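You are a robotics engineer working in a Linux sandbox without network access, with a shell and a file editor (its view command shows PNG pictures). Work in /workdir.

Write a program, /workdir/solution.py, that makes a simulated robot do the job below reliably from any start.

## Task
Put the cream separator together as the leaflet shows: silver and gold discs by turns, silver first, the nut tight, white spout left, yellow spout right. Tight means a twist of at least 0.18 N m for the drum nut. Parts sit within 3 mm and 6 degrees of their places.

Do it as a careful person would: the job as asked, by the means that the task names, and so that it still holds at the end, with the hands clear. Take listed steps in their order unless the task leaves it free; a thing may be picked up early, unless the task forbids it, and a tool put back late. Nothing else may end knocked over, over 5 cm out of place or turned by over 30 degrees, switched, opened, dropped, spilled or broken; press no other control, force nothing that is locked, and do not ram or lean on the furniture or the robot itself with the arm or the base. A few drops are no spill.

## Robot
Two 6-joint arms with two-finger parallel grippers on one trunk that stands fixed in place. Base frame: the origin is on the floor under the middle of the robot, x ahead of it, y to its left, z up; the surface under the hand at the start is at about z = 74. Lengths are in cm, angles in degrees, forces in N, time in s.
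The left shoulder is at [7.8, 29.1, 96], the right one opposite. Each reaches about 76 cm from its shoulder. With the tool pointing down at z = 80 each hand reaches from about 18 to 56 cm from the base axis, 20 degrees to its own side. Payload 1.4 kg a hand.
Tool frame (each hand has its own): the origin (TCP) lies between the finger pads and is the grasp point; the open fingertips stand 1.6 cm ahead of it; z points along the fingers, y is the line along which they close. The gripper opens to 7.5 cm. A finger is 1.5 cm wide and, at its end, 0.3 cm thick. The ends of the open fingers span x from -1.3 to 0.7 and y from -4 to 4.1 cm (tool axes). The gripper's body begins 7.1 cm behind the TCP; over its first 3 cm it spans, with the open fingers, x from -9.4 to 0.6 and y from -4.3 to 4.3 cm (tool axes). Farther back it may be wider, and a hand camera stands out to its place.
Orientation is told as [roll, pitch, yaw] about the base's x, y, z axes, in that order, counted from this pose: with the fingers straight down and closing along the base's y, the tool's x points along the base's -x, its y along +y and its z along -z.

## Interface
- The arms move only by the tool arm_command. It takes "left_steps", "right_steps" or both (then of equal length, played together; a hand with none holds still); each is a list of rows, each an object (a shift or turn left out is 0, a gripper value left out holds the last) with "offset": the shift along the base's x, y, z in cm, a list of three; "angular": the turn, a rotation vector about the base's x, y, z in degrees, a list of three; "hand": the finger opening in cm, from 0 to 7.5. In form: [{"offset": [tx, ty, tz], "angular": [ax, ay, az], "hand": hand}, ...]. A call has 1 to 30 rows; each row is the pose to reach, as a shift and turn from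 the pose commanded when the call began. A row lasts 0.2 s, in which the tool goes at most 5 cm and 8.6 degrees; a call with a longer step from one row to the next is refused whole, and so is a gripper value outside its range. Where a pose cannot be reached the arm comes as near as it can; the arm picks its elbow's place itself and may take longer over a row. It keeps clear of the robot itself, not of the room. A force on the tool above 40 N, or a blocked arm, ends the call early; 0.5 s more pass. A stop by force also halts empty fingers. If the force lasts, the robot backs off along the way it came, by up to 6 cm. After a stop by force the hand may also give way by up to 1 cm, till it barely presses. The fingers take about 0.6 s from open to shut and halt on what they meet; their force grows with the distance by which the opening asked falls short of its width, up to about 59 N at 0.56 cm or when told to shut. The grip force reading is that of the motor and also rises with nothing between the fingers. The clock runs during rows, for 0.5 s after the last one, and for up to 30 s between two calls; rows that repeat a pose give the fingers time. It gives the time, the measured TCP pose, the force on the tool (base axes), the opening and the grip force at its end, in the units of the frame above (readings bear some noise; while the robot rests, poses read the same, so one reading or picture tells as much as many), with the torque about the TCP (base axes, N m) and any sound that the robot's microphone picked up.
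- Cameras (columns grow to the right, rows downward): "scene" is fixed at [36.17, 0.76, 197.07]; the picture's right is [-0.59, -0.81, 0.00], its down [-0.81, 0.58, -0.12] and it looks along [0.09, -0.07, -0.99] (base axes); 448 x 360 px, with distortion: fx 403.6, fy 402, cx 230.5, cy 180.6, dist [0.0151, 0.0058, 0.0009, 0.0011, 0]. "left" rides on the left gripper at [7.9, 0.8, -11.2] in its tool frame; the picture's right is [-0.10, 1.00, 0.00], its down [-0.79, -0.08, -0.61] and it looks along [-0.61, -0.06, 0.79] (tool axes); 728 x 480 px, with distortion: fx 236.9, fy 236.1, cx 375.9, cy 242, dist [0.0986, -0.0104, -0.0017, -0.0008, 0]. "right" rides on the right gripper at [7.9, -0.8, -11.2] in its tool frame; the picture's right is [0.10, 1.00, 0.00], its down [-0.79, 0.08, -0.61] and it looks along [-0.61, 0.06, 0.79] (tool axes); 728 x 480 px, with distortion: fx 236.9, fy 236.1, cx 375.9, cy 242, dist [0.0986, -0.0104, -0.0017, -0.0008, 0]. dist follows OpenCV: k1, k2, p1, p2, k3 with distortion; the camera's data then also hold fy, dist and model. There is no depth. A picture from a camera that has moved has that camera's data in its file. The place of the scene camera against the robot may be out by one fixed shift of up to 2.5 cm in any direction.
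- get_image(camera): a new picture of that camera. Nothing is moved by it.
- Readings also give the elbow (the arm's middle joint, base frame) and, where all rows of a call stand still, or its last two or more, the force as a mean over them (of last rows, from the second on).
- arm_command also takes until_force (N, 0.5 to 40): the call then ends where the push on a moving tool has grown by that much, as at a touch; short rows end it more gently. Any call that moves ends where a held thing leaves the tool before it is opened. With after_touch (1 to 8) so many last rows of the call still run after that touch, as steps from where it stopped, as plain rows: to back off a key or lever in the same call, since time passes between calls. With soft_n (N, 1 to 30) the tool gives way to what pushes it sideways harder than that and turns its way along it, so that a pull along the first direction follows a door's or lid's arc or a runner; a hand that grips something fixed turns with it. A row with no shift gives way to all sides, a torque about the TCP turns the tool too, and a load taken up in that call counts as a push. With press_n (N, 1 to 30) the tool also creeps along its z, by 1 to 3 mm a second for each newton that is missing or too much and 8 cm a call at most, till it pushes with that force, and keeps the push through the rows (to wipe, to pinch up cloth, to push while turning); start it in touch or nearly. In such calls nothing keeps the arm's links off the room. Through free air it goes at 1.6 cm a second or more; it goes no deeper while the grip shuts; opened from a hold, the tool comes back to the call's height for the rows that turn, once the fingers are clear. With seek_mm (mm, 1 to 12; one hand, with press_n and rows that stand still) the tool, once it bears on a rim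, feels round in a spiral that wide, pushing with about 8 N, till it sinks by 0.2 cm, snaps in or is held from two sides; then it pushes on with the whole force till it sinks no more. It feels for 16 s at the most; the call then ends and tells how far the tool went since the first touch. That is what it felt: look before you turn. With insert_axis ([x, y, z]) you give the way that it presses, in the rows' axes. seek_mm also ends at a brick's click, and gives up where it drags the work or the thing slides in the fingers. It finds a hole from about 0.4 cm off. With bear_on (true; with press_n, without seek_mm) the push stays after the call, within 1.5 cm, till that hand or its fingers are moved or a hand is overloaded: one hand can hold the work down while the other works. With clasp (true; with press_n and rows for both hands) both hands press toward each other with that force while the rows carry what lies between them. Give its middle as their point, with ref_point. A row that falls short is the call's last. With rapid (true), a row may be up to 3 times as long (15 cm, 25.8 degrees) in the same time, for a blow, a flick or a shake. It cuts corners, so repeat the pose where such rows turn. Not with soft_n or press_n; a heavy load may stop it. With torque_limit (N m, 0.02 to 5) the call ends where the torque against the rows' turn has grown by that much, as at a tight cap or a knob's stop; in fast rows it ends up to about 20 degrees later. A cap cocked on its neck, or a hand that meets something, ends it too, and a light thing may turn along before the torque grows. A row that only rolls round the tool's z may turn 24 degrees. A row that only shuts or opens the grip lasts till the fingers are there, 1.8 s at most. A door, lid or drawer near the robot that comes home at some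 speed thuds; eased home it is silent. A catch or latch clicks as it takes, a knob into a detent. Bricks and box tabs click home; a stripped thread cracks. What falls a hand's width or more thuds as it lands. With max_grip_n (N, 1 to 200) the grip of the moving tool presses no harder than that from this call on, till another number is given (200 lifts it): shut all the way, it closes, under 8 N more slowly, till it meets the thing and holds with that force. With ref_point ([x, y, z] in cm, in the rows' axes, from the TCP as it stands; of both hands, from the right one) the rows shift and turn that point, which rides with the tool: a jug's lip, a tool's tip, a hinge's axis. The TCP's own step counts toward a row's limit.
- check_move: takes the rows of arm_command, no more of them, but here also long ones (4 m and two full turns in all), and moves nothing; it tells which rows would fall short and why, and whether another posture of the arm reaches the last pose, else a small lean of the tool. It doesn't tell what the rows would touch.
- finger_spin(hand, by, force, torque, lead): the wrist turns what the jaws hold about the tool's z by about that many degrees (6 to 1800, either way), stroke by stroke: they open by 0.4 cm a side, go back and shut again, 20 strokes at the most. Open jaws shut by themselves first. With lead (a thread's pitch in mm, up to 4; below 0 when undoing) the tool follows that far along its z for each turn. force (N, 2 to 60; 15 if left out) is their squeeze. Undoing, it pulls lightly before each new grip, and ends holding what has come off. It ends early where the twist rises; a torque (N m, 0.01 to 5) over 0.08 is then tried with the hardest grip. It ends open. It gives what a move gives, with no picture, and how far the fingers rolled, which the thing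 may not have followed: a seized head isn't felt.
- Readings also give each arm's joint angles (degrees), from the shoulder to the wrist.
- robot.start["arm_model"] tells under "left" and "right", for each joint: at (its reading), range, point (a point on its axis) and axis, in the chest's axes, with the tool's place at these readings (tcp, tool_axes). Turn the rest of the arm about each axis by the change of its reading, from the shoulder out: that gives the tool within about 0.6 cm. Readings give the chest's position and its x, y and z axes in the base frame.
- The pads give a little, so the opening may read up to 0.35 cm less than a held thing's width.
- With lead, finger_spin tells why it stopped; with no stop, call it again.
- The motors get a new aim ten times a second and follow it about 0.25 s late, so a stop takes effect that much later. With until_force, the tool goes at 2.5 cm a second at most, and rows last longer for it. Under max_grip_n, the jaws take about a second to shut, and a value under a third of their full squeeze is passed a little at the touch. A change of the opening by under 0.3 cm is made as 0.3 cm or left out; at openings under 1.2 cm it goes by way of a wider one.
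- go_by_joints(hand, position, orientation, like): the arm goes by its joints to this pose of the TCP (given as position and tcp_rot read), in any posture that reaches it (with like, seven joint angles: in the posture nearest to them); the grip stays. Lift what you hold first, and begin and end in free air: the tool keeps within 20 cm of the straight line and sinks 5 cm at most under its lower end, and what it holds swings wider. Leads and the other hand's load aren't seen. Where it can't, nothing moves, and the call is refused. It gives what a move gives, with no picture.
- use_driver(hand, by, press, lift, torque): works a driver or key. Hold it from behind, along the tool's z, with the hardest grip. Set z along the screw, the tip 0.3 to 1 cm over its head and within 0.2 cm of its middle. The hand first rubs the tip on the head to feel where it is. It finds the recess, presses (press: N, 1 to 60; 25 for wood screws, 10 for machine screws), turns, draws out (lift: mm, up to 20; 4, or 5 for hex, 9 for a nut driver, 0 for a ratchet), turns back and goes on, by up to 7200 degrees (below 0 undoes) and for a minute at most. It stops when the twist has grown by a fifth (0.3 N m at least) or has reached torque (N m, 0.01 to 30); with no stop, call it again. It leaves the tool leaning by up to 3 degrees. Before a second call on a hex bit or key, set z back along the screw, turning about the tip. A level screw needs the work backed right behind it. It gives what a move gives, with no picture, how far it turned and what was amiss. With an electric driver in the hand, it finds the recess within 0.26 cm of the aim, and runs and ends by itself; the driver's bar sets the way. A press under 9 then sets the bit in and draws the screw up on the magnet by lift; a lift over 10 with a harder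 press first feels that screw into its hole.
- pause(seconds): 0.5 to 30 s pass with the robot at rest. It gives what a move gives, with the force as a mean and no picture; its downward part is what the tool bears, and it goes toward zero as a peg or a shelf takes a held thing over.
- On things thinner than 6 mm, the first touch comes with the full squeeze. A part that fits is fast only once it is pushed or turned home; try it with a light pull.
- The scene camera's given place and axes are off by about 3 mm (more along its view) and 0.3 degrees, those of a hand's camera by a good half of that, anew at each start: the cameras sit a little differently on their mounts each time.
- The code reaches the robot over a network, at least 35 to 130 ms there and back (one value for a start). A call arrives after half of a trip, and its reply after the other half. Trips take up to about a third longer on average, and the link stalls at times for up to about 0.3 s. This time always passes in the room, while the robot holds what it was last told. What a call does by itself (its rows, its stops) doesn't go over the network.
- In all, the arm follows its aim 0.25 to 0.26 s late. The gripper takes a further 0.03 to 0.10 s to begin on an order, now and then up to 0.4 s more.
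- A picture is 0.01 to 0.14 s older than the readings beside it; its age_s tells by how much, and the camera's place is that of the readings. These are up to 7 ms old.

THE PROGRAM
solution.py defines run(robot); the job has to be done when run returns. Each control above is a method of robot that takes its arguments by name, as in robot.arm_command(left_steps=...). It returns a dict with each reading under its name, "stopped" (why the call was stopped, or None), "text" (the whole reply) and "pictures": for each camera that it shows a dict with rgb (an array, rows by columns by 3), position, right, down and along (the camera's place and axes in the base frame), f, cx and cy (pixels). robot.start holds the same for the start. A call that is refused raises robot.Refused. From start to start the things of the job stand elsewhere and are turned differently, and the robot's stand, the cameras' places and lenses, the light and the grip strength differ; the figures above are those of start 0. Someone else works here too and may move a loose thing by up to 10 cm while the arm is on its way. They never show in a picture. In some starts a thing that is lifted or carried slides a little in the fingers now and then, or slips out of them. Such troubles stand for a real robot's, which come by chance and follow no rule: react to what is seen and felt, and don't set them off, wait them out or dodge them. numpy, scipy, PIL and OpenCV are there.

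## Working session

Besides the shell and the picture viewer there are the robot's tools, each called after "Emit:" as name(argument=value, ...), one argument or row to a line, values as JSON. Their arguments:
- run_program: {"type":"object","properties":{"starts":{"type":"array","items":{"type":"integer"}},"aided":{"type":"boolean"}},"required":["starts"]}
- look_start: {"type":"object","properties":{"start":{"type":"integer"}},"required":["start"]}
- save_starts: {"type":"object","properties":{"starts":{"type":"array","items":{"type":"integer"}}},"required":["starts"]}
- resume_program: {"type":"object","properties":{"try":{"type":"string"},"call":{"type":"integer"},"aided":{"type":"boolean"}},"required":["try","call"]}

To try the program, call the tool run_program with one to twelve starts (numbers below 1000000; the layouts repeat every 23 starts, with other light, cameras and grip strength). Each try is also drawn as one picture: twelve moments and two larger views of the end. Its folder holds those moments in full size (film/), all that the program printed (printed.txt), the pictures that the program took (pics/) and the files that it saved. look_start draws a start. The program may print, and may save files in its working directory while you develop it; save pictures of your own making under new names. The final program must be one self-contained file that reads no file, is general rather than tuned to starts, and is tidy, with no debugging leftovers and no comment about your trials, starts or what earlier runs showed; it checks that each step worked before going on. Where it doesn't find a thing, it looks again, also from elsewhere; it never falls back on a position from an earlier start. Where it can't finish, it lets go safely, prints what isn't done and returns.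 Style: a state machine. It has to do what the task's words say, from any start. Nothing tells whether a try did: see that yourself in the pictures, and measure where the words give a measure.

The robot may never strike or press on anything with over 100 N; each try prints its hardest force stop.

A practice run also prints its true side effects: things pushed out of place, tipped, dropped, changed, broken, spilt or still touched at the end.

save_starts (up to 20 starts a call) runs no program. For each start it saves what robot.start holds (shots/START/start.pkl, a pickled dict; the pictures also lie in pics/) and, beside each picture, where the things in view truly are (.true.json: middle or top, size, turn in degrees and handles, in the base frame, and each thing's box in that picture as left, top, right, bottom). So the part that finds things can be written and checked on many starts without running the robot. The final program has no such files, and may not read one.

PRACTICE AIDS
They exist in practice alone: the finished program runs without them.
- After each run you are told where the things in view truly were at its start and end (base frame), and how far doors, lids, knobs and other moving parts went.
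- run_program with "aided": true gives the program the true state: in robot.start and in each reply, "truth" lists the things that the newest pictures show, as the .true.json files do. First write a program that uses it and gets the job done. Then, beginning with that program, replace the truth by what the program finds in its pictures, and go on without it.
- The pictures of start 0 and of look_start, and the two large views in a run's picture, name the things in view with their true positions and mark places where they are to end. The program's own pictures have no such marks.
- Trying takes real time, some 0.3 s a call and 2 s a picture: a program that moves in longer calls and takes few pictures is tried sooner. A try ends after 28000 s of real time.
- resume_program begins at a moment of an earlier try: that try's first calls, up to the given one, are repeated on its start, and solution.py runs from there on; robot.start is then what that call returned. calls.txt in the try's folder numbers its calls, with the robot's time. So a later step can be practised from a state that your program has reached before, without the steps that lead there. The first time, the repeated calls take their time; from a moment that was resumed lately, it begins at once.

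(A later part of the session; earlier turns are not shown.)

```bash
cd /workdir; cat src/60_job.py
```

```text
# ---------------------------------------------------------------- the job

# Where each hand first looks from: the TCP, and the tool's lean, its swing from straight outward and its roll.
SURVEY = {
    "left": [((32, -6, 93), 5, 0, 60), ((42, -1, 93), 10, 30, 60), ((45, 11, 93), 5, -10, 90), ((50, 30, 93), 0, 20, 70),
             ((45, 29, 93), 0, 0, 50), ((32, 18, 93), 5, 10, 20), ((34, 29, 93), 0, 30, -20), ((42, 30, 93), -5, 30, -50),
             ((52, -5, 94), 25, 10, -120), ((51, 11, 93), 5, 0, -110), ((52, 42, 93), 10, 20, -120), ((47, 37, 93), -5, -40, -70)],
    "right": [((34, -50, 94), 0, 10, 20), ((35, -43, 95), 5, 30, -10), ((52, -50, 94), 20, -30, -40), ((57, -28, 94), 15, 0, -100),
              ((55, -39, 94), 10, -40, -70), ((55, -31, 94), 5, 0, -110), ((51, -21, 93), 0, -30, -80), ((55, -49, 95), 35, -20, 100),
              ((57, -58, 96), 30, 0, 110), ((50, -60, 94), 15, 20, 90), ((54, -39, 93), 5, 20, 90), ((49, -15, 93), 10, 10, 40)],
}
PATIENCE = 8        # how many troubles one step may bring before the job is given up


def aside(kind):
    """The step of setting a part down on a free place. A disc is let go before the fingertips under it touch."""
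    return Step(kind, 0, LIFT, drop=0.9 * (PINCHES[kind].tip < 0))


def spout_rooms(bodies):
    """The spaces that a hand had better keep out of, round the spouts of some bodies."""
    return [(SPOUT_ROOM, pose) for shape, pose in bodies if shape.rods]


def proud(shape, pose, seat):
    """How far the highest side of a part's base stands over its seat."""
    return pose.p[2] - seat + min(shape.radius, 5.5) * np.hypot(*pose.axis[:2])


class Job:
    """The state machine. Each state is a method that returns the next one."""

    def __init__(self, robot):
        self.robot = robot
        self.arms = self.left, self.right = Arm(robot, "left"), Arm(robot, "right")
        self.arm = None             # the arm that is out; the other one is parked
        self.loose = []             # the parts on the table
        self.stack = []             # the stand and the parts on it
        self.holders = []           # the pegs that the parts came on
        self.spots = []             # flat places where parts have stood
        self.lost = []              # parts that are no longer where they were
        self.floor = None           # where the stand can be
        self.strokes = 0            # how often the stand was pulled
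        self.plan = None            # the arm, the part and the grip of the next pick
        self.step = None            # where the part is to go, over ...
        self.axis = None            # ... this pose of the stand or of a spot,
        self.turn = 0               # ... turned by so much
        self.misses = 0             # how often the part in the hand has missed its seat
        self.trim = np.zeros(3)     # how far beside the axis the hand aims
        self.twists = []            # the wrist's torque after each stroke in which the nut turned freely
        self.tight = False
        self.troubles = Counter()   # by the height of the stack
        self.state = self.survey

    def run(self):
        while self.state:
            try:
                self.state = self.state()
            except (Trouble, self.robot.Refused) as trouble:
                print(f"{self.state.__name__}: {trouble}")
                self.troubles[len(self.stack)] += 1
                self.state = self.recover if self.troubles[len(self.stack)] < PATIENCE + 6 else self.report

    # ---- getting about

    @property
    def stand(self):
        return self.stack[0]

    def things(self, *without):
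        return [t for t in self.loose + self.stack if t not in without]

    def bodies(self, *without):
        return [t.body for t in self.things(*without)] + self.holders

    def travel(self, arm, goal, hold=2):
        """Takes an arm to some readings; the other one makes room first."""
        if goal is None:
            raise NoWay(f"the {arm.hand} arm can't reach its goal")
        if self.arm not in (arm, None):
            self.park(self.arm)
        self.arm = arm
        if arm.adrift:
            arm.take_up()
        height = TALLEST + 3 if self.lost or not self.stack else 0
        stopped = arm.follow(plan_way(arm, goal, self.bodies(), height), 2.2 if arm.load else 3.0, hold=hold)
        if stopped:
            raise Trouble(f"the {arm.hand} arm was stopped on its way: {stopped}")

    def park(self, arm):
        self.arm = arm
        self.travel(arm, arm.joints(Pose((28, 44 * arm.side, 103), tool_axes(32 * arm.side, 10))), 0)
        self.arm = None

    def withdraw(self, arm):
        """Draws the open fingers back from what they held, the clearest way that the arm can go."""
        tool, bodies, options = arm.pose, self.bodies(), []
        inward = -level(arm.outward(tool.p))
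        for way in (-tool.axis, UP, unit(UP + inward), unit(UP + 2 * inward)):
            goals = [arm.solve(tool.shifted(far * way), 2.5) for far in (1.5, 3, 5)]
            if all(q is not None for q in goals):
                options.append((min(0.2, *(gap(arm.balls(q), bodies) for q in goals)) - 0.01 * len(options), way))
        if options:
            arm.move(tool.shifted(5 * max(options, key=lambda option: option[0])[1]), 1.2, hold=2)

    # ---- looking

    def view_of(self, arm, thing, **how):
        """A picture of a thing from a good place."""
        points = thing.pose(thing.shape.landmarks)
        self.travel(arm, plan_vantage(arm, points, self.bodies(), 13 + 1.3 * thing.shape.extent, **how), 3)
        return arm.look()

    def overview(self, arm):
        """Pictures of an arm's side of the table, from other places after each trouble."""
        count = sum(self.troubles.values())
        for place, tilt, swing, roll in SURVEY[arm.hand]:
            place = place + min(count, 1) * (3 * level(140 * count) + UP)
            goal = arm.solve(Pose(place, tool_axes(arm.outward(place) + swing, tilt + 5 * (count % 3), roll)))
            if goal is not None and gap(arm.balls(goal), self.bodies()) > 3:
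                with suppress(NoWay):
                    self.travel(arm, goal, 3)
                    yield arm.look()

    def nearest_arm(self, thing):
        return min(self.arms, key=lambda arm: np.linalg.norm(thing.pose.p - arm.points[0]))

    def relocate(self, thing, pose):
        """Notes a thing's new pose; the stand takes along what is on it."""
        change = pose * thing.pose.inverse()
        for part in self.stack if thing is self.stand else [thing]:
            part.pose = change * part.pose

    def measure(self, arm, thing, doubt, reach):
        """Measures a thing's place and turn anew from two sides. Returns whether it showed."""
        fits = []
        for swing in (-35, 35):
            with suppress(NoWay):
                fit = refit(self.view_of(arm, thing, swing=swing, rise=35), thing, self.things(), doubt, reach)
                fits += [fit] if fit else []
        if fits:
            seen = Thing(thing.kind, fuse(fits))
            if thing.shape.lines:
                find_turn([(fit.view, Pose(fit.pose.p, seen.pose.R)) for fit in fits], seen, self.things(thing))
                seen.pose = fuse([Fit(fit.view, [(thing.shape, Pose())], Pose(fit.pose.p, seen.pose.R), spread(0.3, 0.2, 0.3, 3),
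                                      fit.hiders, True) for fit in fits])
            self.relocate(thing, seen.pose)
        return bool(fits)

    def lose(self, thing, why):
        """Notes that a thing has to be looked for."""
        self.loose = [t for t in self.loose if t is not thing]
        self.stack = [t for t in self.stack if t is not thing or t.kind == "stand"]
        self.lost += [thing] * (thing not in self.lost)
        return Trouble(f"the {thing.kind} {why}")

    def sight_load(self, view):
        """Measures how the part sits in the hand."""
        arm, thing = view.arm, view.arm.load
        thing.pose = arm.pose * arm.hold
        pose = arm.holds() and held_pose(view, thing, self.stack)
        if not pose:
            raise Trouble(f"the {thing.kind} doesn't show in the hand")
        note('  in hand', (arm.pose.inverse() * pose).p - arm.hold.p, np.degrees(turn_vector((arm.pose.inverse() * pose).R @ arm.hold.R.T)), 'o %.2f' % arm.opening, level=1)
        thing.pose, arm.hold = pose, arm.pose.inverse() * pose

    def sight_stack(self, view, kinds, hiders=(), reach=0.0):
        """Where the stand is by the look of some parts of the stack, or None. The stack's parts are shifted there."""
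        back = self.stand.pose.inverse()
        seen = [t for t in self.stack if t.kind in kinds]
        hiders = [t.body for t in self.stack if t not in seen] + list(hiders)
        guesses = [self.stand.pose]
        for thing in seen if reach else ():
            others = hiders + [t.body for t in seen if t is not thing]
            guesses.append(self.stand.pose.shifted(align(view, *thing.body, reach, 0.5, others)[0].p - thing.pose.p))
        fit = max((Fit(view, [(t.shape, back * t.pose) for t in seen], guess, spread(0.5, 0.2, 0.3), hiders) for guess in guesses),
                  key=lambda f: f.match)
        note('  stack', fit.pose.p - self.stand.pose.p, 'lean %.1f m %.2f w %.0f' % (angle_between(UP, fit.pose.axis), fit.match, fit.weight), np.sqrt(np.diag(fit.doubt))[:3], level=1)
        if fit.match < 0.4:
            return None
        middle = seen[-1].pose(seen[-1].shape.middle)
        for thing in self.stack:
            thing.pose = thing.pose.shifted(((fit.pose * back)(middle) - middle) * [1, 1, 0])
        return fit.pose

    def sight_top(self, view, step):
        """The fit of the stack's newest part in a picture, and its pose from the stand."""
        thing = self.stack[-1]
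        axis = self.sight_stack(view, step.bases) or self.stand.pose
        guess, hiders = axis * self.stand.pose.inverse() * thing.pose, [t.body for t in self.stack[:-1]]
        fit = best_fit(view, thing.shape, turned_about(thing.shape, guess) + leaning(thing.shape, guess), spread(0.1, 0.4, 2, 4), hiders)
        if fit.match < 0.6:
            askew = best_fit(view, thing.shape, [guess], spread(0.5, 0.8, 8, 4), hiders, WIDE_BLURS)
            fit = askew if askew.match > fit.match + 0.08 else fit
        return fit, axis.inverse() * fit.pose

    # ---- states: finding the parts

    def survey(self):
        """Looks over the table, finds the parts and calibrates the arms on them."""
        views = []
        self.park(self.right)
        for arm in self.arms:
            if arm.opening < 7.3:
                arm.grip(7.5)
            views += self.overview(arm)
            arm.find_fingers([view for view in views if view.arm is arm])
        things = work_out(self.arms, views)
        self.stack = [t for t in things if t.kind == "stand"]
        self.loose = [t for t in things if t.kind != "stand"]
        if not self.stack:
            self.loose = []
            raise Trouble("the stand wasn't found")
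        self.holders = [(HOLDERS[t.kind], Pose([*t.pose.p[:2], REST[t.kind]])) for t in self.loose if t.kind in HOLDERS]
        self.spots = [t.home for t in things if t.home and t.shape.radius > 2.8]
        self.floor = Floor(views, self.stand)
        note('found', len(things), [(t.kind, t.pose.p.round(1).tolist(), round(angle_between(UP, t.pose.axis))) for t in things], level=1)
        return self.choose

    def search(self):
        """Looks for a part that is missing: round where it last was, then all over the table."""
        thing, views = self.lost[0], []
        known = self.loose if thing is self.stand else self.things()
        nearby = [(middle - 16, middle + 16) for middle in thing.pose.p[:2]]
        for pictures, area in ((self.views_round(thing), nearby), (itertools.chain(*map(self.overview, self.arms)), WORK_AREA)):
            views += pictures
            finds = [t for ways in (standing, lying) for t in find(views, thing.kind, known, ways(thing.kind), area)]
            if finds:
                found = max(finds, key=lambda t: confirm(views, t, known))
                note('refound', found.kind, found.pose.p, found.pose.axis, 'from', thing.pose.p)
                self.lost.remove(thing)
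                if thing is not self.stand:
                    self.loose.append(thing)
                self.relocate(thing, Pose(found.pose.p, turn_onto(thing.pose.axis, found.pose.axis) @ thing.pose.R))
                if not self.measure(self.nearest_arm(thing), thing, spread(0.5, 0.5, 2, 2), 0.8):
                    raise self.lose(thing, "doesn't show from nearby")
                return self.choose
        self.lost.append(self.lost.pop(0))
        raise Trouble(f"the {thing.kind} wasn't found")

    def views_round(self, thing):
        """Pictures of the table round the place where a thing last was."""
        if thing.pose.p.any():
            arm = self.nearest_arm(thing)
            for way in range(0, 360, 90):
                middle = thing.pose.p + 6 * level(way + 30 * sum(self.troubles.values()))
                points = np.array([(*(middle + 8 * level(a))[:2], TRAY) for a in range(0, 360, 30)])
                with suppress(NoWay):
                    self.travel(arm, plan_vantage(arm, points, self.bodies(), 25, (-40, 40)[way // 180], 60, TALLEST), 3)
                    yield arm.look()

    def choose(self):
        """Decides what comes next, and how the part is to be gripped."""
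        if self.troubles[len(self.stack)] >= PATIENCE or len(self.stack) > len(STEPS):
            return self.finish
        if self.lost:
            return self.search
        if not self.stack:
            return self.survey
        if self.floor:
            return self.move_stand
        if self.stack[-1].kind == "nut" and not self.tight:
            return self.reach_nut
        step = STEPS[len(self.stack) - 1]
        parts = [t for t in self.loose if t.kind == step.kind]
        if not parts:
            self.lost.append(Thing(step.kind, Pose()))
            return self.search
        if any(self.plan_shift(*shut_in) for shut_in in self.shut_in_by(step)):
            return self.pick
        self.step, self.axis = step, self.stand.pose
        margins = spout_rooms(t.body for t in self.stack[1:])
        self.plan = margins and self.plan_pick(parts, step, self.axis, margins) or self.plan_pick(parts, step, self.axis)
        if self.plan or any(self.plan_shift(thing, step) or self.plan_swing(thing, step) for thing in parts):
            return self.pick
        raise self.lose(parts[0], "can't be gripped where it was seen")

    def plan_pick(self, parts, step, axis, coming=(), gone=()):
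        """The arm, the part and the grip with which to do a step, or None; some bodies may be yet to come, some things gone."""
        for arm, thing in sorted(itertools.product(self.arms, parts), key=lambda p: np.linalg.norm(p[1].pose.p - p[0].points[0])):
            grip = plan_grip(arm, thing, step, axis, self.bodies(thing, *gone) + list(coming))
< truncated lines 284-465 >
...f.sight_stack(view, self.step.bases, hiders, reach) or self.sight_stack(view, self.step.bases, hiders, 3.0)
        if not axis:
            raise self.lose(self.stand, "isn't where it was")
        self.axis = axis
        return axis.inverse() * self.arm.load.pose

    def aim(self, height, reach=0.0):
        """Corrects the hand until the part is seen on the stack's axis."""
        for attempt in range(4):
            seen = self.sight(0.0 if attempt else reach)
            note('  lined', seen.p - UP * height, 'lean', angle_between(UP, seen.axis), level=1)
            self.arm.settle(self.tool_for(height), point=self.arm.hold.p)
            if np.hypot(*seen.p[:2]) < 0.3 and angle_between(UP, seen.axis) < 2.5:
                return

    def line_up(self):
        """Lines the part up over the stack; after misses, a little to one side."""
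        if self.misses > 4:
            raise Trouble(f"the {self.step.kind} doesn't go onto its seat")
        self.trim = 0.08 * max(self.misses, 2) * (self.misses > (0 if self.step.twist else 1)) * level(140 * self.misses)
        if self.step.bases:
            self.aim(self.step.entry + HOVER, 0.7)
        else:
            self.sight_load(self.arm.look())
            self.arm.settle(self.tool_for(self.step.entry + HOVER), point=self.arm.hold.p)
        return self.start_thread if self.step.twist else self.lower

    def descend(self, height, end, stride):
        """Lowers the part between two heights till it bears on something. Returns the height that it got to."""
        arm, reached = self.arm, height
        for height in np.linspace(height, end, int(np.ceil((height - end) / stride)) + 1)[1:]:
            arm.move(self.tool_for(height), 0.5)
            reached = (self.axis.inverse() * arm.pose * arm.hold * self.step.posture.inverse()).p[2]
            note('  low %.2f' % height, (self.axis.inverse() * arm.pose)(arm.hold.p), arm.force, level=1)
            if arm.force[2] > 6 - WEIGHTS.get(self.step.kind, 0) / 2 or reached - height > 0.8:
                break
        return reached

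    def lower(self):
        """Lowers the part onto its seat, and makes sure that it hasn't caught on the way."""
        step = self.step
        height, near = step.entry + HOVER, step.seat + (step.drop or 1.5)
        if step.drop or step.bases and height > near + 2:
            height = self.descend(height, near, 1.2)
            if height > near + 0.6:
                return self.missed
            if step.drop:
                return self.let_go
            self.aim(near)
        reached = self.descend(height, step.seat + (SLACK if step.play else -0.7), 0.45)
        note('  felt %.2f' % (reached - step.seat), level=1)
        if not step.bases and reached > 2.2:
            self.spots = [spot for spot in self.spots if spot is not self.axis]
            raise Trouble(f"something is in the way of the {step.kind}")
        return self.centre if step.bases else self.let_go

    def centre(self):
        """Looks whether the part is down; one with play is first brought to the middle of its seat."""
        arm, step = self.arm, self.step
        for tries_left in reversed(range(4 if step.play else 1)):
            seen = self.sight()
            high, lean = proud(arm.load.shape, seen, step.seat), angle_between(UP, seen.axis)
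            note('lowered', step.kind, seen.p - UP * step.seat, 'proud %.2f lean %.1f' % (high, lean), arm.force, level=1)
            if not tries_left or high > 1 or high < 0.35 and np.hypot(*seen.p[:2]) < 0.12 and lean < 1.5:
                break
            if tries_left < 3:
                self.trim -= 0.7 * seen.p * [1, 1, 0]
            arm.move(self.tool_for(step.seat + SLACK), 0.5, hold=1)
        return self.let_go if high < 0.45 and lean < 3 + 3 * (not step.play) else self.missed

    def missed(self):
        """Raises a part that has caught on a rim, to try again."""
        note('MISSED', self.step.kind, self.misses)
        self.misses += 1
        self.lift(self.arm)
        return self.line_up

    def start_thread(self):
        """Feels the nut onto the spindle and gives it its first twist."""
        arm, step = self.arm, self.step
        arm.move(self.tool_for(step.entry + 0.2), 0.5)
        sunk = arm.seek()
        felt = (self.axis.inverse() * arm.pose)(arm.hold.p)
        note('  seek', sunk, felt, level=1)
        if not (0.3 < sunk < 0.9 and felt[2] < step.seat + 0.35 or felt[2] < step.seat + 0.05):
            return self.missed
        self.turn -= step.twist
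        self.trim = felt * [1, 1, 0]
        arm.move(self.tool_for(felt[2] - 0.1), 1.0)
        return self.let_go

    def let_go(self):
        """Opens the fingers and draws the hand back."""
        arm, thing, step = self.arm, self.arm.load, self.step
        arm.follow([arm.q])
        thing.pose = (self.stand.pose if step.bases else self.axis) * Pose(UP * step.seat, spin(self.turn)) * step.posture
        arm.load = None
        (self.stack if step.bases else self.loose).append(thing)
        arm.grip(min(PINCHES[thing.kind].width + 1.2, 7.5))
        self.withdraw(arm)
        return self.check if step.bases else self.check_aside

    def check_aside(self):
        """Measures a part that was put aside; it may have rolled or settled."""
        thing = self.loose[-1]
        thing.failures = []
        if not self.measure(self.arm, thing, spread(0.5, 0.3, 3, 3), 1.0):
            raise self.lose(thing, "isn't where it was put")
        return self.choose

    def check(self):
        """Looks whether the part sits where it belongs, from up to three places; if it doesn't, it is taken again."""
        arm, thing, step = self.arm, self.stack[-1], self.step
        good, bad = [], []
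        for swing in (None, -30, 30):
            with suppress(NoWay):
                fit, seen = self.sight_top(arm.look() if swing is None else self.view_of(arm, thing, swing=swing), step)
                off = 0 if step.turn is None else wrap(seen.yaw - step.turn, thing.shape.period)
                note('placed', thing.kind, seen.p - UP * step.seat, 'lean %.1f off %.1f m %.2f w %.0f' % (angle_between(UP, seen.axis), off, fit.match, fit.weight), level=1)
                upright = np.hypot(*seen.axis[:2]) * max(thing.shape.height, 5) < 0.42
                sits = upright and proud(thing.shape, seen, step.seat) < 0.4 and np.hypot(*seen.p[:2]) < 0.45
                if fit.match > 0.45 and not (step.turn and swing is None and fit.doubt[5, 5] > np.radians(1.0) ** 2):
                    (good if sits and abs(off) < (3 if step.turn else 12) else bad).append(seen)
            if len(good) >= step.looks:
                break
        if len(good) >= step.looks or good and not bad:
            shift = np.mean([seen.p for seen in good], 0) * [0.8, 0.8, 0] * step.play
            thing.pose = self.stand.pose * Pose(shift + UP * step.seat, spin(good[-1].yaw))
            return self.choose
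        if not bad:
            raise self.lose(thing, "doesn't show on the stack")
        thing.pose = self.stand.pose * bad[-1]
        self.loose.append(self.stack.pop())
        raise Trouble(f"the {thing.kind} doesn't sit right")

    # ---- states: screwing the nut down

    def nut_tool(self, azimuth, over=0.0):
        """The tool's pose for a grip on the nut."""
        arm, tilt, _ = self.plan
        return self.axis * Pose(UP * (self.nut_height + over)) * grip_pose(PINCHES["nut"], azimuth, tilt, 1)

    @property
    def nut_height(self):
        return self.stack[-1].pose.p[2] - self.stand.pose.p[2]

    def sight_nut(self, reach=0.0):
        """Measures where the spindle is, and how far down the nut is on it."""
        view, nut = self.arm.look(), self.stack[-1]
        self.axis = self.sight_stack(view, ("hood",), reach=reach)
        if not self.axis:
            raise self.lose(self.stand, "isn't where it was")
        guess = self.axis * self.stand.pose.inverse() * nut.pose
        fit = Fit(view, [(nut.shape, Pose())], guess, spread(0.04, 0.3, 0.5), [t.body for t in self.stack[:-1]])
        if fit.match > 0.45:
            nut.pose = self.stand.pose * Pose(UP * max(self.axis.inverse()(fit.pose.p)[2], NUT_SEAT))
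        note('  nut', self.axis.inverse()(fit.pose.p), fit.match, level=1)

    def reach_nut(self):
        """Brings the open fingers of the hand that can turn it best round the nut."""
        self.axis = self.stand.pose
        self.plan = plan_turning(self.arms, self.axis, self.bodies(self.stack[-1]))
        if not self.plan:
            raise Trouble("no hand can turn the nut")
        arm, tilt, azimuths = self.plan
        note('turning', arm.hand, tilt, azimuths[0], azimuths[-1], level=1)
        self.travel(arm, arm.solve(self.nut_tool(azimuths[0], 2.5), 2.5))
        arm.take_up()
        arm.grip(PINCHES["nut"].opening)
        self.sight_nut(0.8)
        arm.settle(self.nut_tool(azimuths[0], 1.6))
        return self.run_down

    def sweep(self, azimuths):
        """Turns the hand about the spindle."""
        tools = [self.nut_tool(azimuth) for azimuth in azimuths]
        stopped = self.arm.follow([q for a, b in zip([self.arm.pose] + tools, tools) for q in self.arm.line(b, a)[-1:]], 4.0, hold=1)
        if stopped:
            raise Trouble(f"the hand was stopped at the nut: {stopped}")

    def grip_nut(self, force):
        arm, _, azimuths = self.plan
        self.sight_nut()
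        arm.settle(self.nut_tool(azimuths[0]))
        arm.grip(0, force)
        if abs(arm.opening - PINCHES["nut"].width + 0.05) > 0.3:
            raise Trouble(f"the fingers shut to {arm.opening:.1f} cm on the nut")

    def loose_nut(self):
        """Lets the nut go, and takes the hand back for the next stroke."""
        arm, _, azimuths = self.plan
        arm.follow([arm.q])
        arm.grip(PINCHES["nut"].opening)
        self.sweep([a for a in azimuths[::-1] if wrap(a - (self.axis.inverse() * arm.pose).yaw + 180) > 0] or azimuths[:1])

    def run_down(self):
        """One stroke with a light grip, which slides on the nut once it bears on the hood."""
        arm, _, azimuths = self.plan
        if len(self.twists) * (azimuths[0] - azimuths[-1]) > 12 * 360:
            raise self.lose(self.stack[-1], "doesn't run down its thread")
        self.grip_nut(22)
        self.sweep(azimuths[1:])
        twist = arm.torque[2]
        note('  stroke', len(self.twists), 'T %.2f h %.2f' % (twist, self.nut_height), arm.force, arm.opening, level=1)
        bears = len(self.twists) > 1 and twist > np.median(self.twists) + 0.12
        self.twists.append(twist)
        self.loose_nut()
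        return self.tighten if bears or self.nut_height < NUT_SEAT + 0.03 else self.run_down

    def tighten(self):
        """One stroke in small steps with the hardest grip, till the twist is well over what is asked."""
        arm, _, azimuths = self.plan
        self.grip_nut(200)
        azimuth, twist = azimuths[0], 0.0
        while azimuth > azimuths[-1] and twist < NUT_TORQUE:
            azimuth -= 2 if twist > 0.1 else 5
            self.sweep([azimuth])
            twist = arm.torque[2] - np.median(self.twists)
            note('  tighten', azimuth, twist, arm.force, arm.opening, level=1)
        self.loose_nut()
        if twist < NUT_TORQUE:
            return self.run_down
        self.sight_nut()
        if self.nut_height > NUT_SEAT + 0.3:
            raise Trouble("the nut is stiff before it is down")
        note('tight', len(self.twists), 'strokes, free %.2f, twist %.2f, h %.2f' % (np.median(self.twists), twist, self.nut_height))
        self.tight = True
        self.withdraw(arm)
        return self.choose

    # ---- states: troubles and the end

    def recover(self):
        """After a trouble: sees to what the hand still holds, or else opens it and gets it clear."""
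        arm, count = self.arm, self.troubles[len(self.stack)]
        if arm and arm.holds():
            if count < 3 and self.step.bases and self.misses < 5 and not self.lost:
                return self.try_again
            return self.put_aside if count < PATIENCE + 2 else self.set_down
        if arm and arm.load:
            arm.load.pose = arm.pose * arm.hold
            self.lost.append(arm.load)
            arm.load = None
        if arm:
            arm.follow([arm.q])
            arm.grip(min(arm.opening + 1.5, 7.5))
            if gap(arm.balls(arm.q), self.bodies()) < 2.5:
                self.withdraw(arm)
        return self.choose

    def try_again(self):
        """Raises the part in the hand well clear, and looks how it is held before it is brought anew."""
        arm = self.arm
        self.lift(arm)
        with suppress(NoWay):
            arm.move(arm.pose.shifted(3 * UP), hold=2)
        self.sight_load(arm.look())
        return self.carry

    def put_aside(self):
        """Takes the part in the hand back to where it was found, or to a free place, to be gripped anew."""
        arm, thing = self.arm, self.arm.load
        self.lift(arm)
        self.step = aside(thing.kind)
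        for self.axis in self.places_for(thing):
            if plan_setting(arm, self.step, arm.hold, self.axis, self.bodies()):
                self.misses = 0
                return self.carry
        return self.set_down

    def places_for(self, thing):
        """Where the part in the hand may be put down, the best first."""
        free = thing.home and not any(t.overlaps(thing.shape, thing.home) for t in self.things())
        return [thing.home] * bool(free) + self.free_spots(thing)

    def set_down(self):
        """Takes the part over a free place at the lean at which it is held, lowers it till it touches, and lets it go."""
        arm, thing = self.arm, self.arm.load
        for spot, swing in itertools.product(self.places_for(thing), (0, -30, 30, -60, 60)):
            tool = arm.pose.turned(spin(arm.outward(spot.p) - arm.outward(arm.pose.p) + swing), arm.pose.p)
            tool = spot * thing.shape.laid(tool.R @ arm.hold.R) * arm.hold.inverse()
            if ease(arm, [tool, tool.shifted((LIFT + 1) * UP)], arm.opening, []):
                with suppress(NoWay):
                    self.travel(arm, arm.solve(tool.shifted((LIFT + 1) * UP)))
                    break
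        arm.glide(arm.pose.shifted((TABLE - 0.5 - self.footing(arm)[2]) * UP), 0.5, until_force=7)
        thing.pose, arm.load = arm.pose * arm.hold, None
        self.lost.append(thing)
        return self.recover

    def finish(self):
        """Takes the hands clear."""
        if self.arm:
            self.park(self.arm)
        return self.report

    def report(self):
        """Says what isn't done."""
        left = [step.kind for step in STEPS[max(len(self.stack) - 1, 0):]] + ["tightening the nut"] * (not self.tight)
        print("Not done: " + ", ".join(left) if left else "The cream separator is put together.")
        return None


def run(robot):
    Job(robot).run()
```

```bash
cd /workdir; sed -n 280,470p src/60_job.py
```

```text
    def plan_pick(self, parts, step, axis, coming=(), gone=()):
        """The arm, the part and the grip with which to do a step, or None; some bodies may be yet to come, some things gone."""
        for arm, thing in sorted(itertools.product(self.arms, parts), key=lambda p: np.linalg.norm(p[1].pose.p - p[0].points[0])):
            grip = plan_grip(arm, thing, step, axis, self.bodies(thing, *gone) + list(coming))
            if grip:
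                return arm, thing, grip
        return None

    def shut_in_by(self, step):
        """The parts near the stand that no hand could take after a step, each with its step and the bodies to come."""
        for later in STEPS[len(self.stack):] if SHAPES[step.kind].radius > 5 else ():
            coming = [(SHAPES[s.kind], self.stand.pose * Pose(UP * s.seat, spin(s.turn or 0)))
                      for s in STEPS[len(self.stack) - 1:STEPS.index(later)] if s.kind != "float"]
            coming += spout_rooms(coming)
            for thing in [t for t in self.loose if t.kind == later.kind and np.linalg.norm(t.pose.p - self.stand.pose.p) < 30]:
                gone = [t for t in self.loose if t.kind in [s.kind for s in STEPS[:STEPS.index(later)]]]
                if not self.plan_pick([thing], later, self.stand.pose, coming, gone):
                    yield thing, later, coming

    def fits(self, thing, pose):
        """Whether a part would be well clear of the others in some pose."""
        inside = any(t.overlaps(thing.shape, pose) for t in self.things(thing))
        return not inside and gap(placed(thing.shape.balls, pose.shifted(UP)), self.bodies(thing), 0) > 1.0

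    def free_spots(self, thing):
        """The flat places where a part could stand; first those that are near and in easy reach."""
        spots = [spot for spot in self.spots if self.fits(thing, spot)]
        shoulder = self.nearest_arm(thing).points[0]
        return sorted(spots, key=lambda spot: np.linalg.norm(spot.p - thing.pose.p) + 2 * max(np.linalg.norm(spot.p - shoulder), 50))

    def plan_shift(self, thing, step, coming=()):
        """Plans to move a part to a spot from which it can be taken for its step. Returns whether there is one."""
        for spot in self.free_spots(thing) if thing.kind not in HOLDERS else ():
            if self.plan_pick([Thing(thing.kind, spot)], step, self.stand.pose, coming, [thing]):
                self.step, self.axis = aside(thing.kind), spot
                self.plan = self.plan_pick([thing], self.step, spot)
                if self.plan:
                    return True
        return False

    def plan_swing(self, thing, step):
        """Plans to lay a toppled part down the other way round, so that it can be righted. Returns whether that can be done."""
        posture = thing.shape.laid(thing.pose.R)
        for spot, way in itertools.product(self.free_spots(thing) if thing.toppled else (), (180, 150, -150, 120, -120, 105, -105, 90, -90)):
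            angle = self.nearest_arm(Thing(thing.kind, spot)).outward(spot.p) + way - heading(posture.axis)
            laid = Thing(thing.kind, spot * Pose(R=spin(angle)) * posture)
            self.step, self.axis = aside(thing.kind)._replace(turn=angle, tilt=180, posture=posture), spot
            self.plan = self.fits(thing, laid.pose) and self.plan_pick([thing], self.step, spot)
            onward = (step, self.stand.pose) if thing.kind in HOLDERS else (aside(thing.kind), spot)
            if self.plan and self.plan_pick([laid], *onward, gone=[thing]):
                return True
        return False

    # ---- states: bringing the stand within reach

    def move_stand(self):
        """Pulls the stand by its rim toward the place that both hands reach, with the crank at the back."""
        stand, pinch, stroke = self.stand, PINCHES["stand"], None
        stand.pose = Pose(stand.pose.p, spin(stand.pose.yaw))
        self.strokes += 1
        there = np.linalg.norm(stand.pose.p[:2] - self.floor.goal) < 1.2 + 0.2 * self.strokes
        if not (there and abs(stand.pose.yaw) < 2 + 0.1 * self.strokes) and self.strokes < 16:
            self.floor.chart(self.bodies(stand))
            stroke = plan_stroke(self.arms, self.floor, stand, self.bodies(stand))
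        if not stroke:
            note('stand at', stand.pose.p, stand.pose.yaw, 'goal', self.floor.goal, 'strokes', self.strokes - 1)
            self.floor = None
            return self.choose
        arm, grip, poses = stroke
        note('stroke', arm.hand, stand.pose.p, stand.pose.yaw, '->', poses[-1].p, poses[-1].yaw, 'tilt', angle_between(-UP, grip.axis), level=1)
        self.reach_for(arm, stand, grip)
        arm.grip(0, pinch.force)
        self.drag(arm, poses)
        arm.grip(pinch.opening)
        self.withdraw(arm)
        if not self.measure(arm, stand, spread(1.5, 0.2, 0.5), 3.0):
            raise self.lose(stand, "isn't where it was pulled to")
        note('stand', stand.pose.p, stand.pose.yaw, level=1)
        return self.move_stand

    def drag(self, arm, poses):
        """Draws the pinched stand through some poses. The pull grows with the lag; it lifts a little and holds the stand upright."""
        hold, pull, lift = poses[0].inverse() * arm.pose, np.zeros(3), 6.0
        swing = wrap(poses[-1].yaw - poses[0].yaw)
        stride = int(np.clip(1.2 / np.linalg.norm((poses[1] * hold).p - (poses[0] * hold).p), 1, 4))
        tools = [pose * hold for pose in poses[::stride]]
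        tools[-1] = poses[-1] * Pose(R=spin(np.sign(swing) * max(3.5 - abs(swing) / 12, 0))) * hold
        for i in range(1, len(tools) + 3):
            last = min(i, len(tools) - 1)
            force = pull + 8 * unit(tools[last].p - tools[last - 1].p)
            if arm.follow(arm.line(tools[last])[-1:], 1.0, np.r_[force + lift * UP, cross(-3 * UP, force)]):
                break
            miss = (tools[last].p - arm.pose.p) * [1, 1, 0]
            note('  miss', tools[last].p - arm.pose.p, np.degrees(turn_vector(tools[last].R @ arm.pose.R.T)), 'F', arm.force, force, lift, arm.opening, level=1)
            moved = arm.pose * hold.inverse()
            upright = Pose(poses[0].p, spin(moved.yaw))
            self.stand.pose = upright.shifted((arm.pose.p - (upright * hold).p + 6 * (UP - moved.axis)) * [1, 1, 0])
            if i >= len(tools) - 1 and np.linalg.norm(miss) < 0.5:
                break
            pull += 3 * miss
            pull *= min(1, 13 / (np.linalg.norm(pull) + 1e-6))
            lift = np.clip(lift + 0.5 * (arm.force[2] + 5), 0, 20)
        arm.glide(self.stand.pose * hold, 0.6)
        note('by hand', self.stand.pose.p, self.stand.pose.yaw, level=1)

    # ---- states: moving a part

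    def reach_for(self, arm, thing, grip):
        """Brings the open fingers round a thing, looking at it on the way."""
        self.travel(arm, arm.solve(backed(thing.pose * grip, BACK_OFF), 2.5))
        arm.take_up()
        arm.grip(thing.pinch.opening)
        for back, reach in ((2.8, 1.2), (0, 0)):
            fit = refit(arm.look(), thing, self.things(), spread(0.6, 0.15, 1.5, 2), reach, True)
            if not fit:
                raise self.lose(thing, "isn't where it was")
            note('  seen', thing.kind, fit.pose.p - thing.pose.p, 'm %.2f' % fit.match, 'lean %.1f' % angle_between(fit.pose.axis, UP), level=1)
            thing.pose = fit.pose
            if back:
                arm.settle(backed(thing.pose * grip, back), 0.15)
        for _ in range(2):
            stopped = arm.glide(thing.pose * grip, 0.3, until_force=12)
            miss = arm.pose.p - (thing.pose * grip).p
            note('  at grip', miss, stopped, level=1)
            if stopped or abs(miss @ arm.pose.R[:, 1]) < 0.15 and np.linalg.norm(miss) < 0.3:
                break
        if stopped or np.linalg.norm(miss) > 0.5:
            raise Trouble(f"the fingers didn't get round the {thing.kind}")
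        if thing.lies_flat:
            arm.glide(arm.pose.shifted(-1.2 * UP), 0.2, until_force=5)

    def pick(self):
        """Takes the part and lifts it."""
        arm, thing, grip = self.plan
        note('pick', thing.kind, arm.hand, thing.pose.p, 'tilt', angle_between(-UP, grip.axis), '' if self.step.bases else 'ASIDE', level=1)
        pinch = thing.pinch
        thing.failures.append((thing.pose * grip).R)
        self.reach_for(arm, thing, grip)
        hold = arm.pose.inverse() * thing.pose
        arm.grip(0, pinch.force)
        note('  width', arm.opening, level=1)
        if arm.squeeze < 4 or not max(pinch.width - 0.45, 0.1) < arm.opening < pinch.width + (0.9 if pinch.offset else 0.25):
            raise Trouble(f"the fingers shut to {arm.opening:.1f} cm on the {thing.kind}")
        self.loose.remove(thing)
        arm.load, arm.hold, self.misses = thing, hold.shifted([0, grip.inverse().p[1] - hold.p[1], 0]), 0
        self.lift(arm)
        self.sight_load(arm.look())
        return self.carry

    def lift(self, arm):
        """Raises the part straight up, clear of the pegs or of the stack."""
        place = self.stand.pose.inverse()(self.footing(arm))
        clear = STEPS[len(self.stack) - 1].entry + HOVER if np.hypot(*place[:2]) < 4 else LIFT + max(REST[arm.load.kind], TRAY) - TABLE
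        if place[2] < clear:
            arm.move(arm.pose.shifted((clear - place[2]) * UP), 0.7)
            arm.move(arm.pose.shifted(0.3 * UP), hold=2)

    @staticmethod
    def footing(arm):
        """The point under the middle of the part in the hand that is level with its lowest point."""
        pose = arm.pose * arm.hold
        return pose.p - arm.load.shape.laid(pose.R).p

    def tool_for(self, height):
        """The tool's pose that holds the part on the axis at some height."""
        return self.axis * Pose(self.trim + UP * height, spin(self.turn)) * self.step.posture * self.arm.hold.inverse()

    def carry(self):
        """Brings the part over its place."""
        arm, step = self.arm, self.step
        if step.bases:
            self.axis = self.stand.pose
        setting = plan_setting(arm, step, arm.hold, self.axis, self.bodies())
        if not setting:
            raise Trouble(f"the {step.kind} can't be set down as it is held")
        self.turn, self.trim = setting[1], np.zeros(3)
        self.travel(arm, arm.solve(self.tool_for(step.entry + HOVER), 2.5))
        arm.take_up()
        return self.line_up

    def sight(self, reach=0.0):
        """The pose of the part in the hand from the stack's axis, by one picture."""
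        view = self.arm.look()
        self.sight_load(view)
        hiders = [self.arm.load.body]
        axis = self.sight_stack(view, self.step.bases, hiders, reach) or self.sight_stack(view, self.step.bases, hiders, 3.0)
        if not axis:
            raise self.lose(self.stand, "isn't where it was")
        self.axis = axis
        return axis.inverse() * self.arm.load.pose
```

```bash
cd /workdir; cat tmp/b3.py; cat dev/rec.py; cat dev/lib.py; cat dev/mk.sh
```

```text
exec(open('/workdir/dev/lib.py').read())
# offsets of the upper parts' axes from the stand's axis, and turns, whenever they change
for f in sorted(sum([glob.glob('runs/%s*/data.pkl'%r) for r in sys.argv[1:]],[])):
    d=pickle.load(open(f,'rb'));print(f);last=None;T={}
    for p in d['pics']:
        T|={NAMES[t['name']]:t for t in tthings(p['truth'])}
        if p.get('n',0)<14: continue
        ax=tbase(T['stand'])[1].p[:2];o=[]
        for k in('white','yellow','chamber','float','bowl','plug'):
            if k in T:
                P=tbase(T[k])[1];e=P.p[:2]-ax
                if np.hypot(*e)<3: o.append('%s(%.1f %.1f z%.1f%s)'%(k[:2],*e,P.p[2]-74,' %d'%(T[k]['yaw']-T['stand']['yaw']) if k in('white','yellow') else ''))
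        s=' '.join(o)
        if s!=last: print(p['call'],p['state'][:6],p['held'] and p['held'][0],s)
        last=s


import pickle, time, os, sys, glob, traceback, types
np.set_printoptions(suppress=True, linewidth=200, precision=2)
LOG=open('log.txt','w')
def note(*a,level=0):
    s=' '.join('%.2f'%x if isinstance(x,float) else str(x) for x in a)
    LOG.write('%d %s\n'%(len(REC.log)+REC.base,s));LOG.flush()
    if level==0: print(s)
RAW=open('rgb.bin','wb')
class Kept:
    def __init__(s,a): s.at=RAW.tell();s.shape=a.shape;RAW.write(np.ascontiguousarray(a).tobytes());RAW.flush()
    def __reduce__(s): return np.memmap,(os.path.abspath('rgb.bin'),'uint8','r',s.at,s.shape)
class Rec:
    """dev only: records calls and pictures"""
    def __init__(s, robot):
        s.r=robot; s.start=robot.start; s.Refused=robot.Refused; s.log=[]; s.pics=[]; s.last=robot.start; s.base=0
    def __getattr__(s, name):
        def f(**k):
            r=getattr(s.r,name)(**k)
            if 'left_position' in r: s.last=r
            s.log.append((name,k,{a:b for a,b in r.items() if a!='pictures'}))
            if name=='get_image': s.pics.append(dict(cam=k['camera'],pic=dict(r['pictures'][k['camera']],rgb=Kept(r['pictures'][k['camera']]['rgb'])),truth=r.get('truth'),call=len(s.log)+s.base,read={a:b for a,b in s.last.items() if a not in('pictures','truth')}))
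            return r
        return f
    def save(s, **more):
        pickle.dump(dict(log=s.log,pics=s.pics,start=s.start,**more),open('data.pkl','wb'))
class Pk(pickle.Pickler):
    def persistent_id(s,o):
        if o is REC: return 'robot'
        if isinstance(o,type) and o.__name__ in CLASSES: return 'c:'+o.__name__
        if isinstance(o,Shape):
            for k,v in SHAPES.items():
                if v is o: return 's:'+k
            for k,v in HOLDERS.items():
                if v is o: return 'h:'+k
class Upk(pickle.Unpickler):
    def persistent_load(s,i):
        return REC if i=='robot' else globals()[i[2:]] if i[0]=='c' else (SHAPES if i[0]=='s' else HOLDERS)[i[2:]]
CLASSES=('Job','Arm','Thing','Pose','View','Floor','Fit','Trace','Sighting','Step','Pinch')
_look=Arm.look
def look(self):
    v=_look(self);p=REC.pics[-1];p.update(pose=(v.pose.p,v.pose.R),tool=(self.pose.p,self.pose.R),opening=self.opening,state=JOB.state.__name__,n=len(JOB.stack),
        things=[(t.kind,t.pose.p,t.pose.R) for t in JOB.things()],held=self.load and (self.load.kind,self.hold.p,self.hold.R));v.index=len(REC.pics)-1
    return v
Arm.look=look
_fit=Fit.__init__
def fitinit(self,view,group,*a,**k):
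    _fit(self,view,group,*a,**k)
    if hasattr(view,'index') and JOB.state.__name__!='survey': REC.pics[view.index].setdefault('fits',[]).append((round(self.match,2),np.vstack([t.pixels for t in self.traces]).astype(np.float32)))
Fit.__init__=fitinit
_send=Arm.send
LAG=[]
def send(self,path,*a,**k):
    r=_send(self,path,*a,**k)
    if self.load and not r and JOB.state.__name__ in('carry','line_up'):
        tool,pts,ax=self.chain(self.q);LAG.append((self.load.kind,np.cross(ax,(tool*self.hold)(self.load.shape.middle)-pts)[:,2]/100/STIFFNESS,self.sent-self.q))
    return r
Arm.send=send
RESUME=None;STOP=None;HOOK=None
def run(robot):
    global REC,JOB
    REC=Rec(robot)
    if RESUME:
        f=glob.glob('/workdir/runs/%s*/ck_%d.pkl'%RESUME)[0];JOB=Upk(open(f,'rb')).load();REC.base=RESUME[1]
    else: JOB=Job(REC)
    job=JOB
    if HOOK: HOOK(job)
    _set=Job.__setattr__
    def setter(self,k,v):
        _set(self,k,v)
        if k=='state' and v:
            n=len(REC.log)+REC.base;Pk(open('ck_%d.pkl'%n,'wb')).dump(self);note('STATE',v.__name__,len(self.stack),'pic',len(REC.pics),level=1)
            if STOP and STOP(self): _set(self,k,None)
    Job.__setattr__=setter
    try: job.run()
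    except Exception: print(traceback.format_exc()[-900:])
    REC.save(lag=LAG);print('calls',len(REC.log),'pics',len(REC.pics),'cpu %.0f'%time.process_time(),'MB',__import__('resource').getrusage(0).ru_maxrss//1024)
import pickle,json,sys,glob,time,os
for f in sorted(glob.glob('/workdir/src/*.py')): exec(compile(open(f).read(),f,'exec'))
np.set_printoptions(suppress=True,linewidth=200,precision=2)
_vi=View.__init__
def _vinit(s,p,*a): _vi(s,p,*a);s.rgb=p["rgb"]
View.__init__=_vinit
NAMES={'cream separator stand':'stand','drum foot':'foot','silver cone disc':'silver','gold cone disc':'gold','blue neck disc':'neck','drum hood':'hood','white milk spout':'white','yellow cream spout':'yellow','float chamber':'chamber'}
def conv(t):
    k=NAMES[t['name']];p=np.array(t['centre'],float);p[2]=t['foot_top_z'][0];y=t['yaw']
    if k=='white': y+=180
    if k=='stand': y+=90
    if k in('white','yellow'): p-=3.85*level(y)
    if k=='stand': p-=3.0*level(y)
    return [k,Pose(p,spin(y)),t]
def truth(s):
    T={}
    for c in ['scene','left','right']:
        for t in json.load(open(f'/workdir/shots/{s}/pics/000_{c}.true.json'))['things']: T[tuple(t['centre'])]=t
    return [conv(t) for t in T.values()]
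def loadviews(run):
    d=pickle.load(open(run+'/data.pkl','rb'));V=[]
    for p in d['pics']:
        h=p['cam'];v=View(p['pic'],h if h!='scene' else None,p['read'].get(h+'_grip_width'));v.hand=h;v.read=p['read'];v.given=v.pose;V.append(v)
    return V,d
def aimed(v,X,rad,S,traces=(),gam=0.7):
    C=v.pose.p;d=np.array(X)-C;D=np.linalg.norm(d);z=d/D
    x=unit(np.cross(z,UP));y=np.cross(z,x)
    g=(np.arange(S)-S/2+.5)/(S/2)*rad/D;a,b=np.meshgrid(g,g)
    m=v.project(C+z+a[...,None]*x+b[...,None]*y).astype(np.float32)
    im=cv2.remap(v.rgb[:,:,::-1].copy(),m,None,cv2.INTER_CUBIC);im=(255*(im/255.)**gam).astype(np.uint8)
    for P in traces:
        c=(P-C)@np.array([x,y,z]).T;uv=c[:,:2]/c[:,2:]*D/rad*S/2+S/2-.5
        for u in uv: cv2.circle(im,(int(u[0]*8),int(u[1]*8)),7,(255,0,255),-1,cv2.LINE_AA,3)
    return im
def sheet(ims,cols=4,name='/workdir/tmp/a.png'):
    ims=list(ims);cols=min(cols,len(ims))
    while len(ims)%cols: ims.append(ims[0]*0)
    cv2.imwrite(name,np.vstack([np.hstack(ims[i:i+cols]) for i in range(0,len(ims),cols)]))
def label(im,t): cv2.putText(im,str(t),(4,16),0,0.5,(0,255,0),2);return im
def replay(run,n=None):
    d=pickle.load(open(run+'/data.pkl','rb'))
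    class R: start=d['start']
    arms={h:Arm(R,h) for h in('left','right')};V=[]
    for p in d['pics'][:n]:
        if p['cam']=='scene': V.append(View(p['pic']));continue
        a=arms[p['cam']];R.get_image=staticmethod(lambda camera:{'pictures':{camera:p['pic']}});a.opening=p['read'][a.hand+'_grip_width'];a.q=a.joints(a.read_pose(p['read']));V.append(a.look());V[-1].read=p['read'];V[-1].truth=p['truth']
    return list(arms.values()),V,d
_src=open('/workdir/src/40_survey.py').read()
_c=_src[_src.index('def calibrate'):_src.index('def refit')].replace('def calibrate','def anchored').replace("            add(columns_of[thing], np.eye(6)","""            if hasattr(thing,'true'):
                off[:2]=(thing.pose.p-thing.true.p)[:2];firm[:2]=.06**-2
                if thing.kind not in('gold','silver','hood','stand','foot'): firm[:3]=[10,10,1]
            elif thing.kind in('bowl','plug'): firm[2]=1
            add(columns_of[thing], np.eye(6)""")
exec(_c)
def attach(T,G):
    for t in T:
        g=min([g for g in G if g[0]==t.kind],key=lambda g:np.linalg.norm(g[1].p-t.pose.p),default=None)
        if g and np.linalg.norm(g[1].p-t.pose.p)<3 and angle_between(UP,t.pose.axis)<3: t.true=g[1]
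def geofit(items,shape,fixed=(),blur=1.,free=0.):
    # items (view,pose,hiders); ties equal coordinates; per-item free shift with sd `free`
    pr=shape.profile;idx={};M=np.array([[idx.setdefault(('r',r),len(idx)),idx.setdefault(('z',z),len(idx))] for r,z,w in pr]);keys=list(idx);n=len(keys)
    H=np.diag([1e8 if k[1]==0 or k in fixed else 100. for k in keys]);g=np.zeros(n);ms=[]
    for v,P,hd in items:
        t=Trace(v,shape,P,2.5*blur+.5,hd)
        if len(t.weights)<15: continue
        ms.append(t.hits()/t.weights.sum())
        G=np.zeros((len(t.weights),n));i0=np.floor(t.places).astype(int);u=t.places-i0;i1=(i0+1)%len(M)
        rad=unit(P.inverse()(t.points)*[1,1,0])@P.R.T;jr=(rad*t.slope).sum(1);jz=t.slope@P.axis;ar=np.arange(len(u))
        for ii,ww in((i0,1-u),(i1,u)): np.add.at(G,(ar,M[ii,0]),ww*jr);np.add.at(G,(ar,M[ii,1]),ww*jz)
        m,w=t.pull(np.zeros(len(u)),blur);w=w/np.maximum(t.weights,.05)*(t.weights>0)/blur**2;J=np.c_[G,t.slope];A=J.T@(J*w[:,None]);b=J.T@(w*m)
        K=A[:n,n:]@np.linalg.inv(A[n:,n:]+np.eye(3)/max(free,1e-4)**2);H+=A[:n,:n]-K@A[n:,:n];g+=b[:n]-K@b[n:]
    x=np.linalg.solve(H,g);pr=pr.copy();pr[:,:2]+=x[M];return Shape(pr,shape.colour),np.mean(ms)
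def evidence(items,shape,px=45,pad=.5,zmin=-.7):
    r=np.arange(0.2,shape.radius+pad,1/px);z=np.arange(shape.height+pad,zmin,-1/px);r,z=np.meshgrid(r,z)
    acc=np.zeros(r.shape);cnt=np.zeros(r.shape)+3
    for v,P,*_ in items:
        gx,gy=(cv2.Sobel(v.tone,cv2.CV_32F,*d,scale=1.5/8) for d in((1,0),(0,1)))
        T=np.dstack([(gx*gx).sum(2),(gx*gy).sum(2),(gy*gy).sum(2)])/((v.tone[...,0]+.3)**2)[...,None]
        wv=(15/np.linalg.norm(v.pose.p-P.p))**2
        for a in np.random.rand()+np.arange(0,6.28,.2):
            c,s=np.cos(a),np.sin(a);X=P(np.dstack([r*c,r*s,z])[::3,::3]);uv=v.project(X)
            t=v.project(X+P.R@[-.02*s,.02*c,0])-uv;t/=np.linalg.norm(t,axis=2,keepdims=True)+1e-9
            ok=v.sees(uv)
            if ok.mean()<.8: continue
            big=lambda m:cv2.warpAffine(m.astype(np.float32),np.array([[3,0,0],[0,3,0.]]),r.shape[::-1],borderMode=cv2.BORDER_REPLICATE)
            uv=big(uv);t=big(t);S=v.lookup(T,uv)
            gn=S[...,0]*t[...,1]**2-2*S[...,1]*t[...,0]*t[...,1]+S[...,2]*t[...,0]**2
            e=np.minimum(np.sqrt(np.maximum(2*gn-S[...,0]-S[...,2],0)),.25);ok=big(ok)
            acc+=wv*e*ok;cnt+=wv*ok
    e=(acc/cnt).astype(np.float32);e=e-0.7*cv2.GaussianBlur(e,(0,0),px/5);im=cv2.cvtColor((255*np.clip(e/e.max(),0,1)**.8).astype(np.uint8),cv2.COLOR_GRAY2BGR)
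    f=lambda a,b:(int(round((a-.2)*px)),int(round((shape.height+pad-b)*px)))
    for a in np.arange(1,shape.radius+pad):
        for b in np.arange(0,shape.height+pad): cv2.circle(im,f(a,b),1,(0,200,0),-1)
    for a,b,w in shape.profile: cv2.circle(im,f(a,b),2,(255,0,255) if w else (255,128,0),-1)
    return im
def padcat(ims):
    H=max(i.shape[0] for i in ims);return np.hstack([np.pad(i,((H-i.shape[0],0),(0,4),(0,0)),constant_values=60) for i in ims])
def rows(R,name='/workdir/tmp/a.png'):
    W=max(r.shape[1] for r in R);cv2.imwrite(name,np.vstack([np.pad(r,((0,0),(0,W-r.shape[1]),(0,0))) for r in R]))
def strip(V):
    for v in V:
        v.__dict__.pop('grain',None)
NAMES.update({'drum nut':'nut','red float':'float','milk tank':'bowl','milk stopper':'plug'})
def tthings(T):
    T=T['things'] if isinstance(T,dict) else T
    return [t for t in T or [] if t['name'] in NAMES]
def tbase(t,axis=UP):
    k=NAMES[t['name']];y=t['yaw']+{'white':180,'stand':90}.get(k,0);R=turn_onto(UP,axis)@spin(y)
    c=np.array(t['centre'],float)
    if t['tilt']==0: c[2]=(c[2]+np.mean(t['foot_top_z'])*2)/3
    return k,Pose(c-R@[{'white':3.85,'yellow':3.85,'stand':3.0}.get(k,0),0,t['size'][2]/2],R)
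def closeups(*a): return list(stream(*a))
def stream(runs,states=None):
    for r in runs:
      for f in sorted(glob.glob(f'/workdir/runs/{r}*/data.pkl')):
        d=pickle.load(open(f,'rb'))
        for i,p in enumerate(d['pics']):
            if 'pose' not in p or p['state']=='survey' or (states and p['state'] not in states): continue
            v=View(p['pic'],p['cam'],p['opening']);v.pose=Pose(*p['pose']);v.p=p;v.name=f.split('/')[3][:3]+f.split('/')[3][9:]+':%d'%i;yield v
def load_ck(run,n):
    class U(pickle.Unpickler):
        def persistent_load(s,i): return None if i=='robot' else globals()[i[2:]] if i[0]=='c' else (SHAPES if i[0]=='s' else HOLDERS)[i[2:]]
    return U(open(glob.glob(f'/workdir/runs/{run}*/ck_{n}.pkl')[0],'rb')).load()
def note(*a,level=0): print(*['%.2f'%x if isinstance(x,float) else x for x in a])
#!/bin/bash
# mk.sh 'python lines'
cat /workdir/src/*.py /workdir/dev/rec.py > /workdir/solution.py; echo "$1" >> /workdir/solution.py; python3 -m py_compile /workdir/solution.py
```

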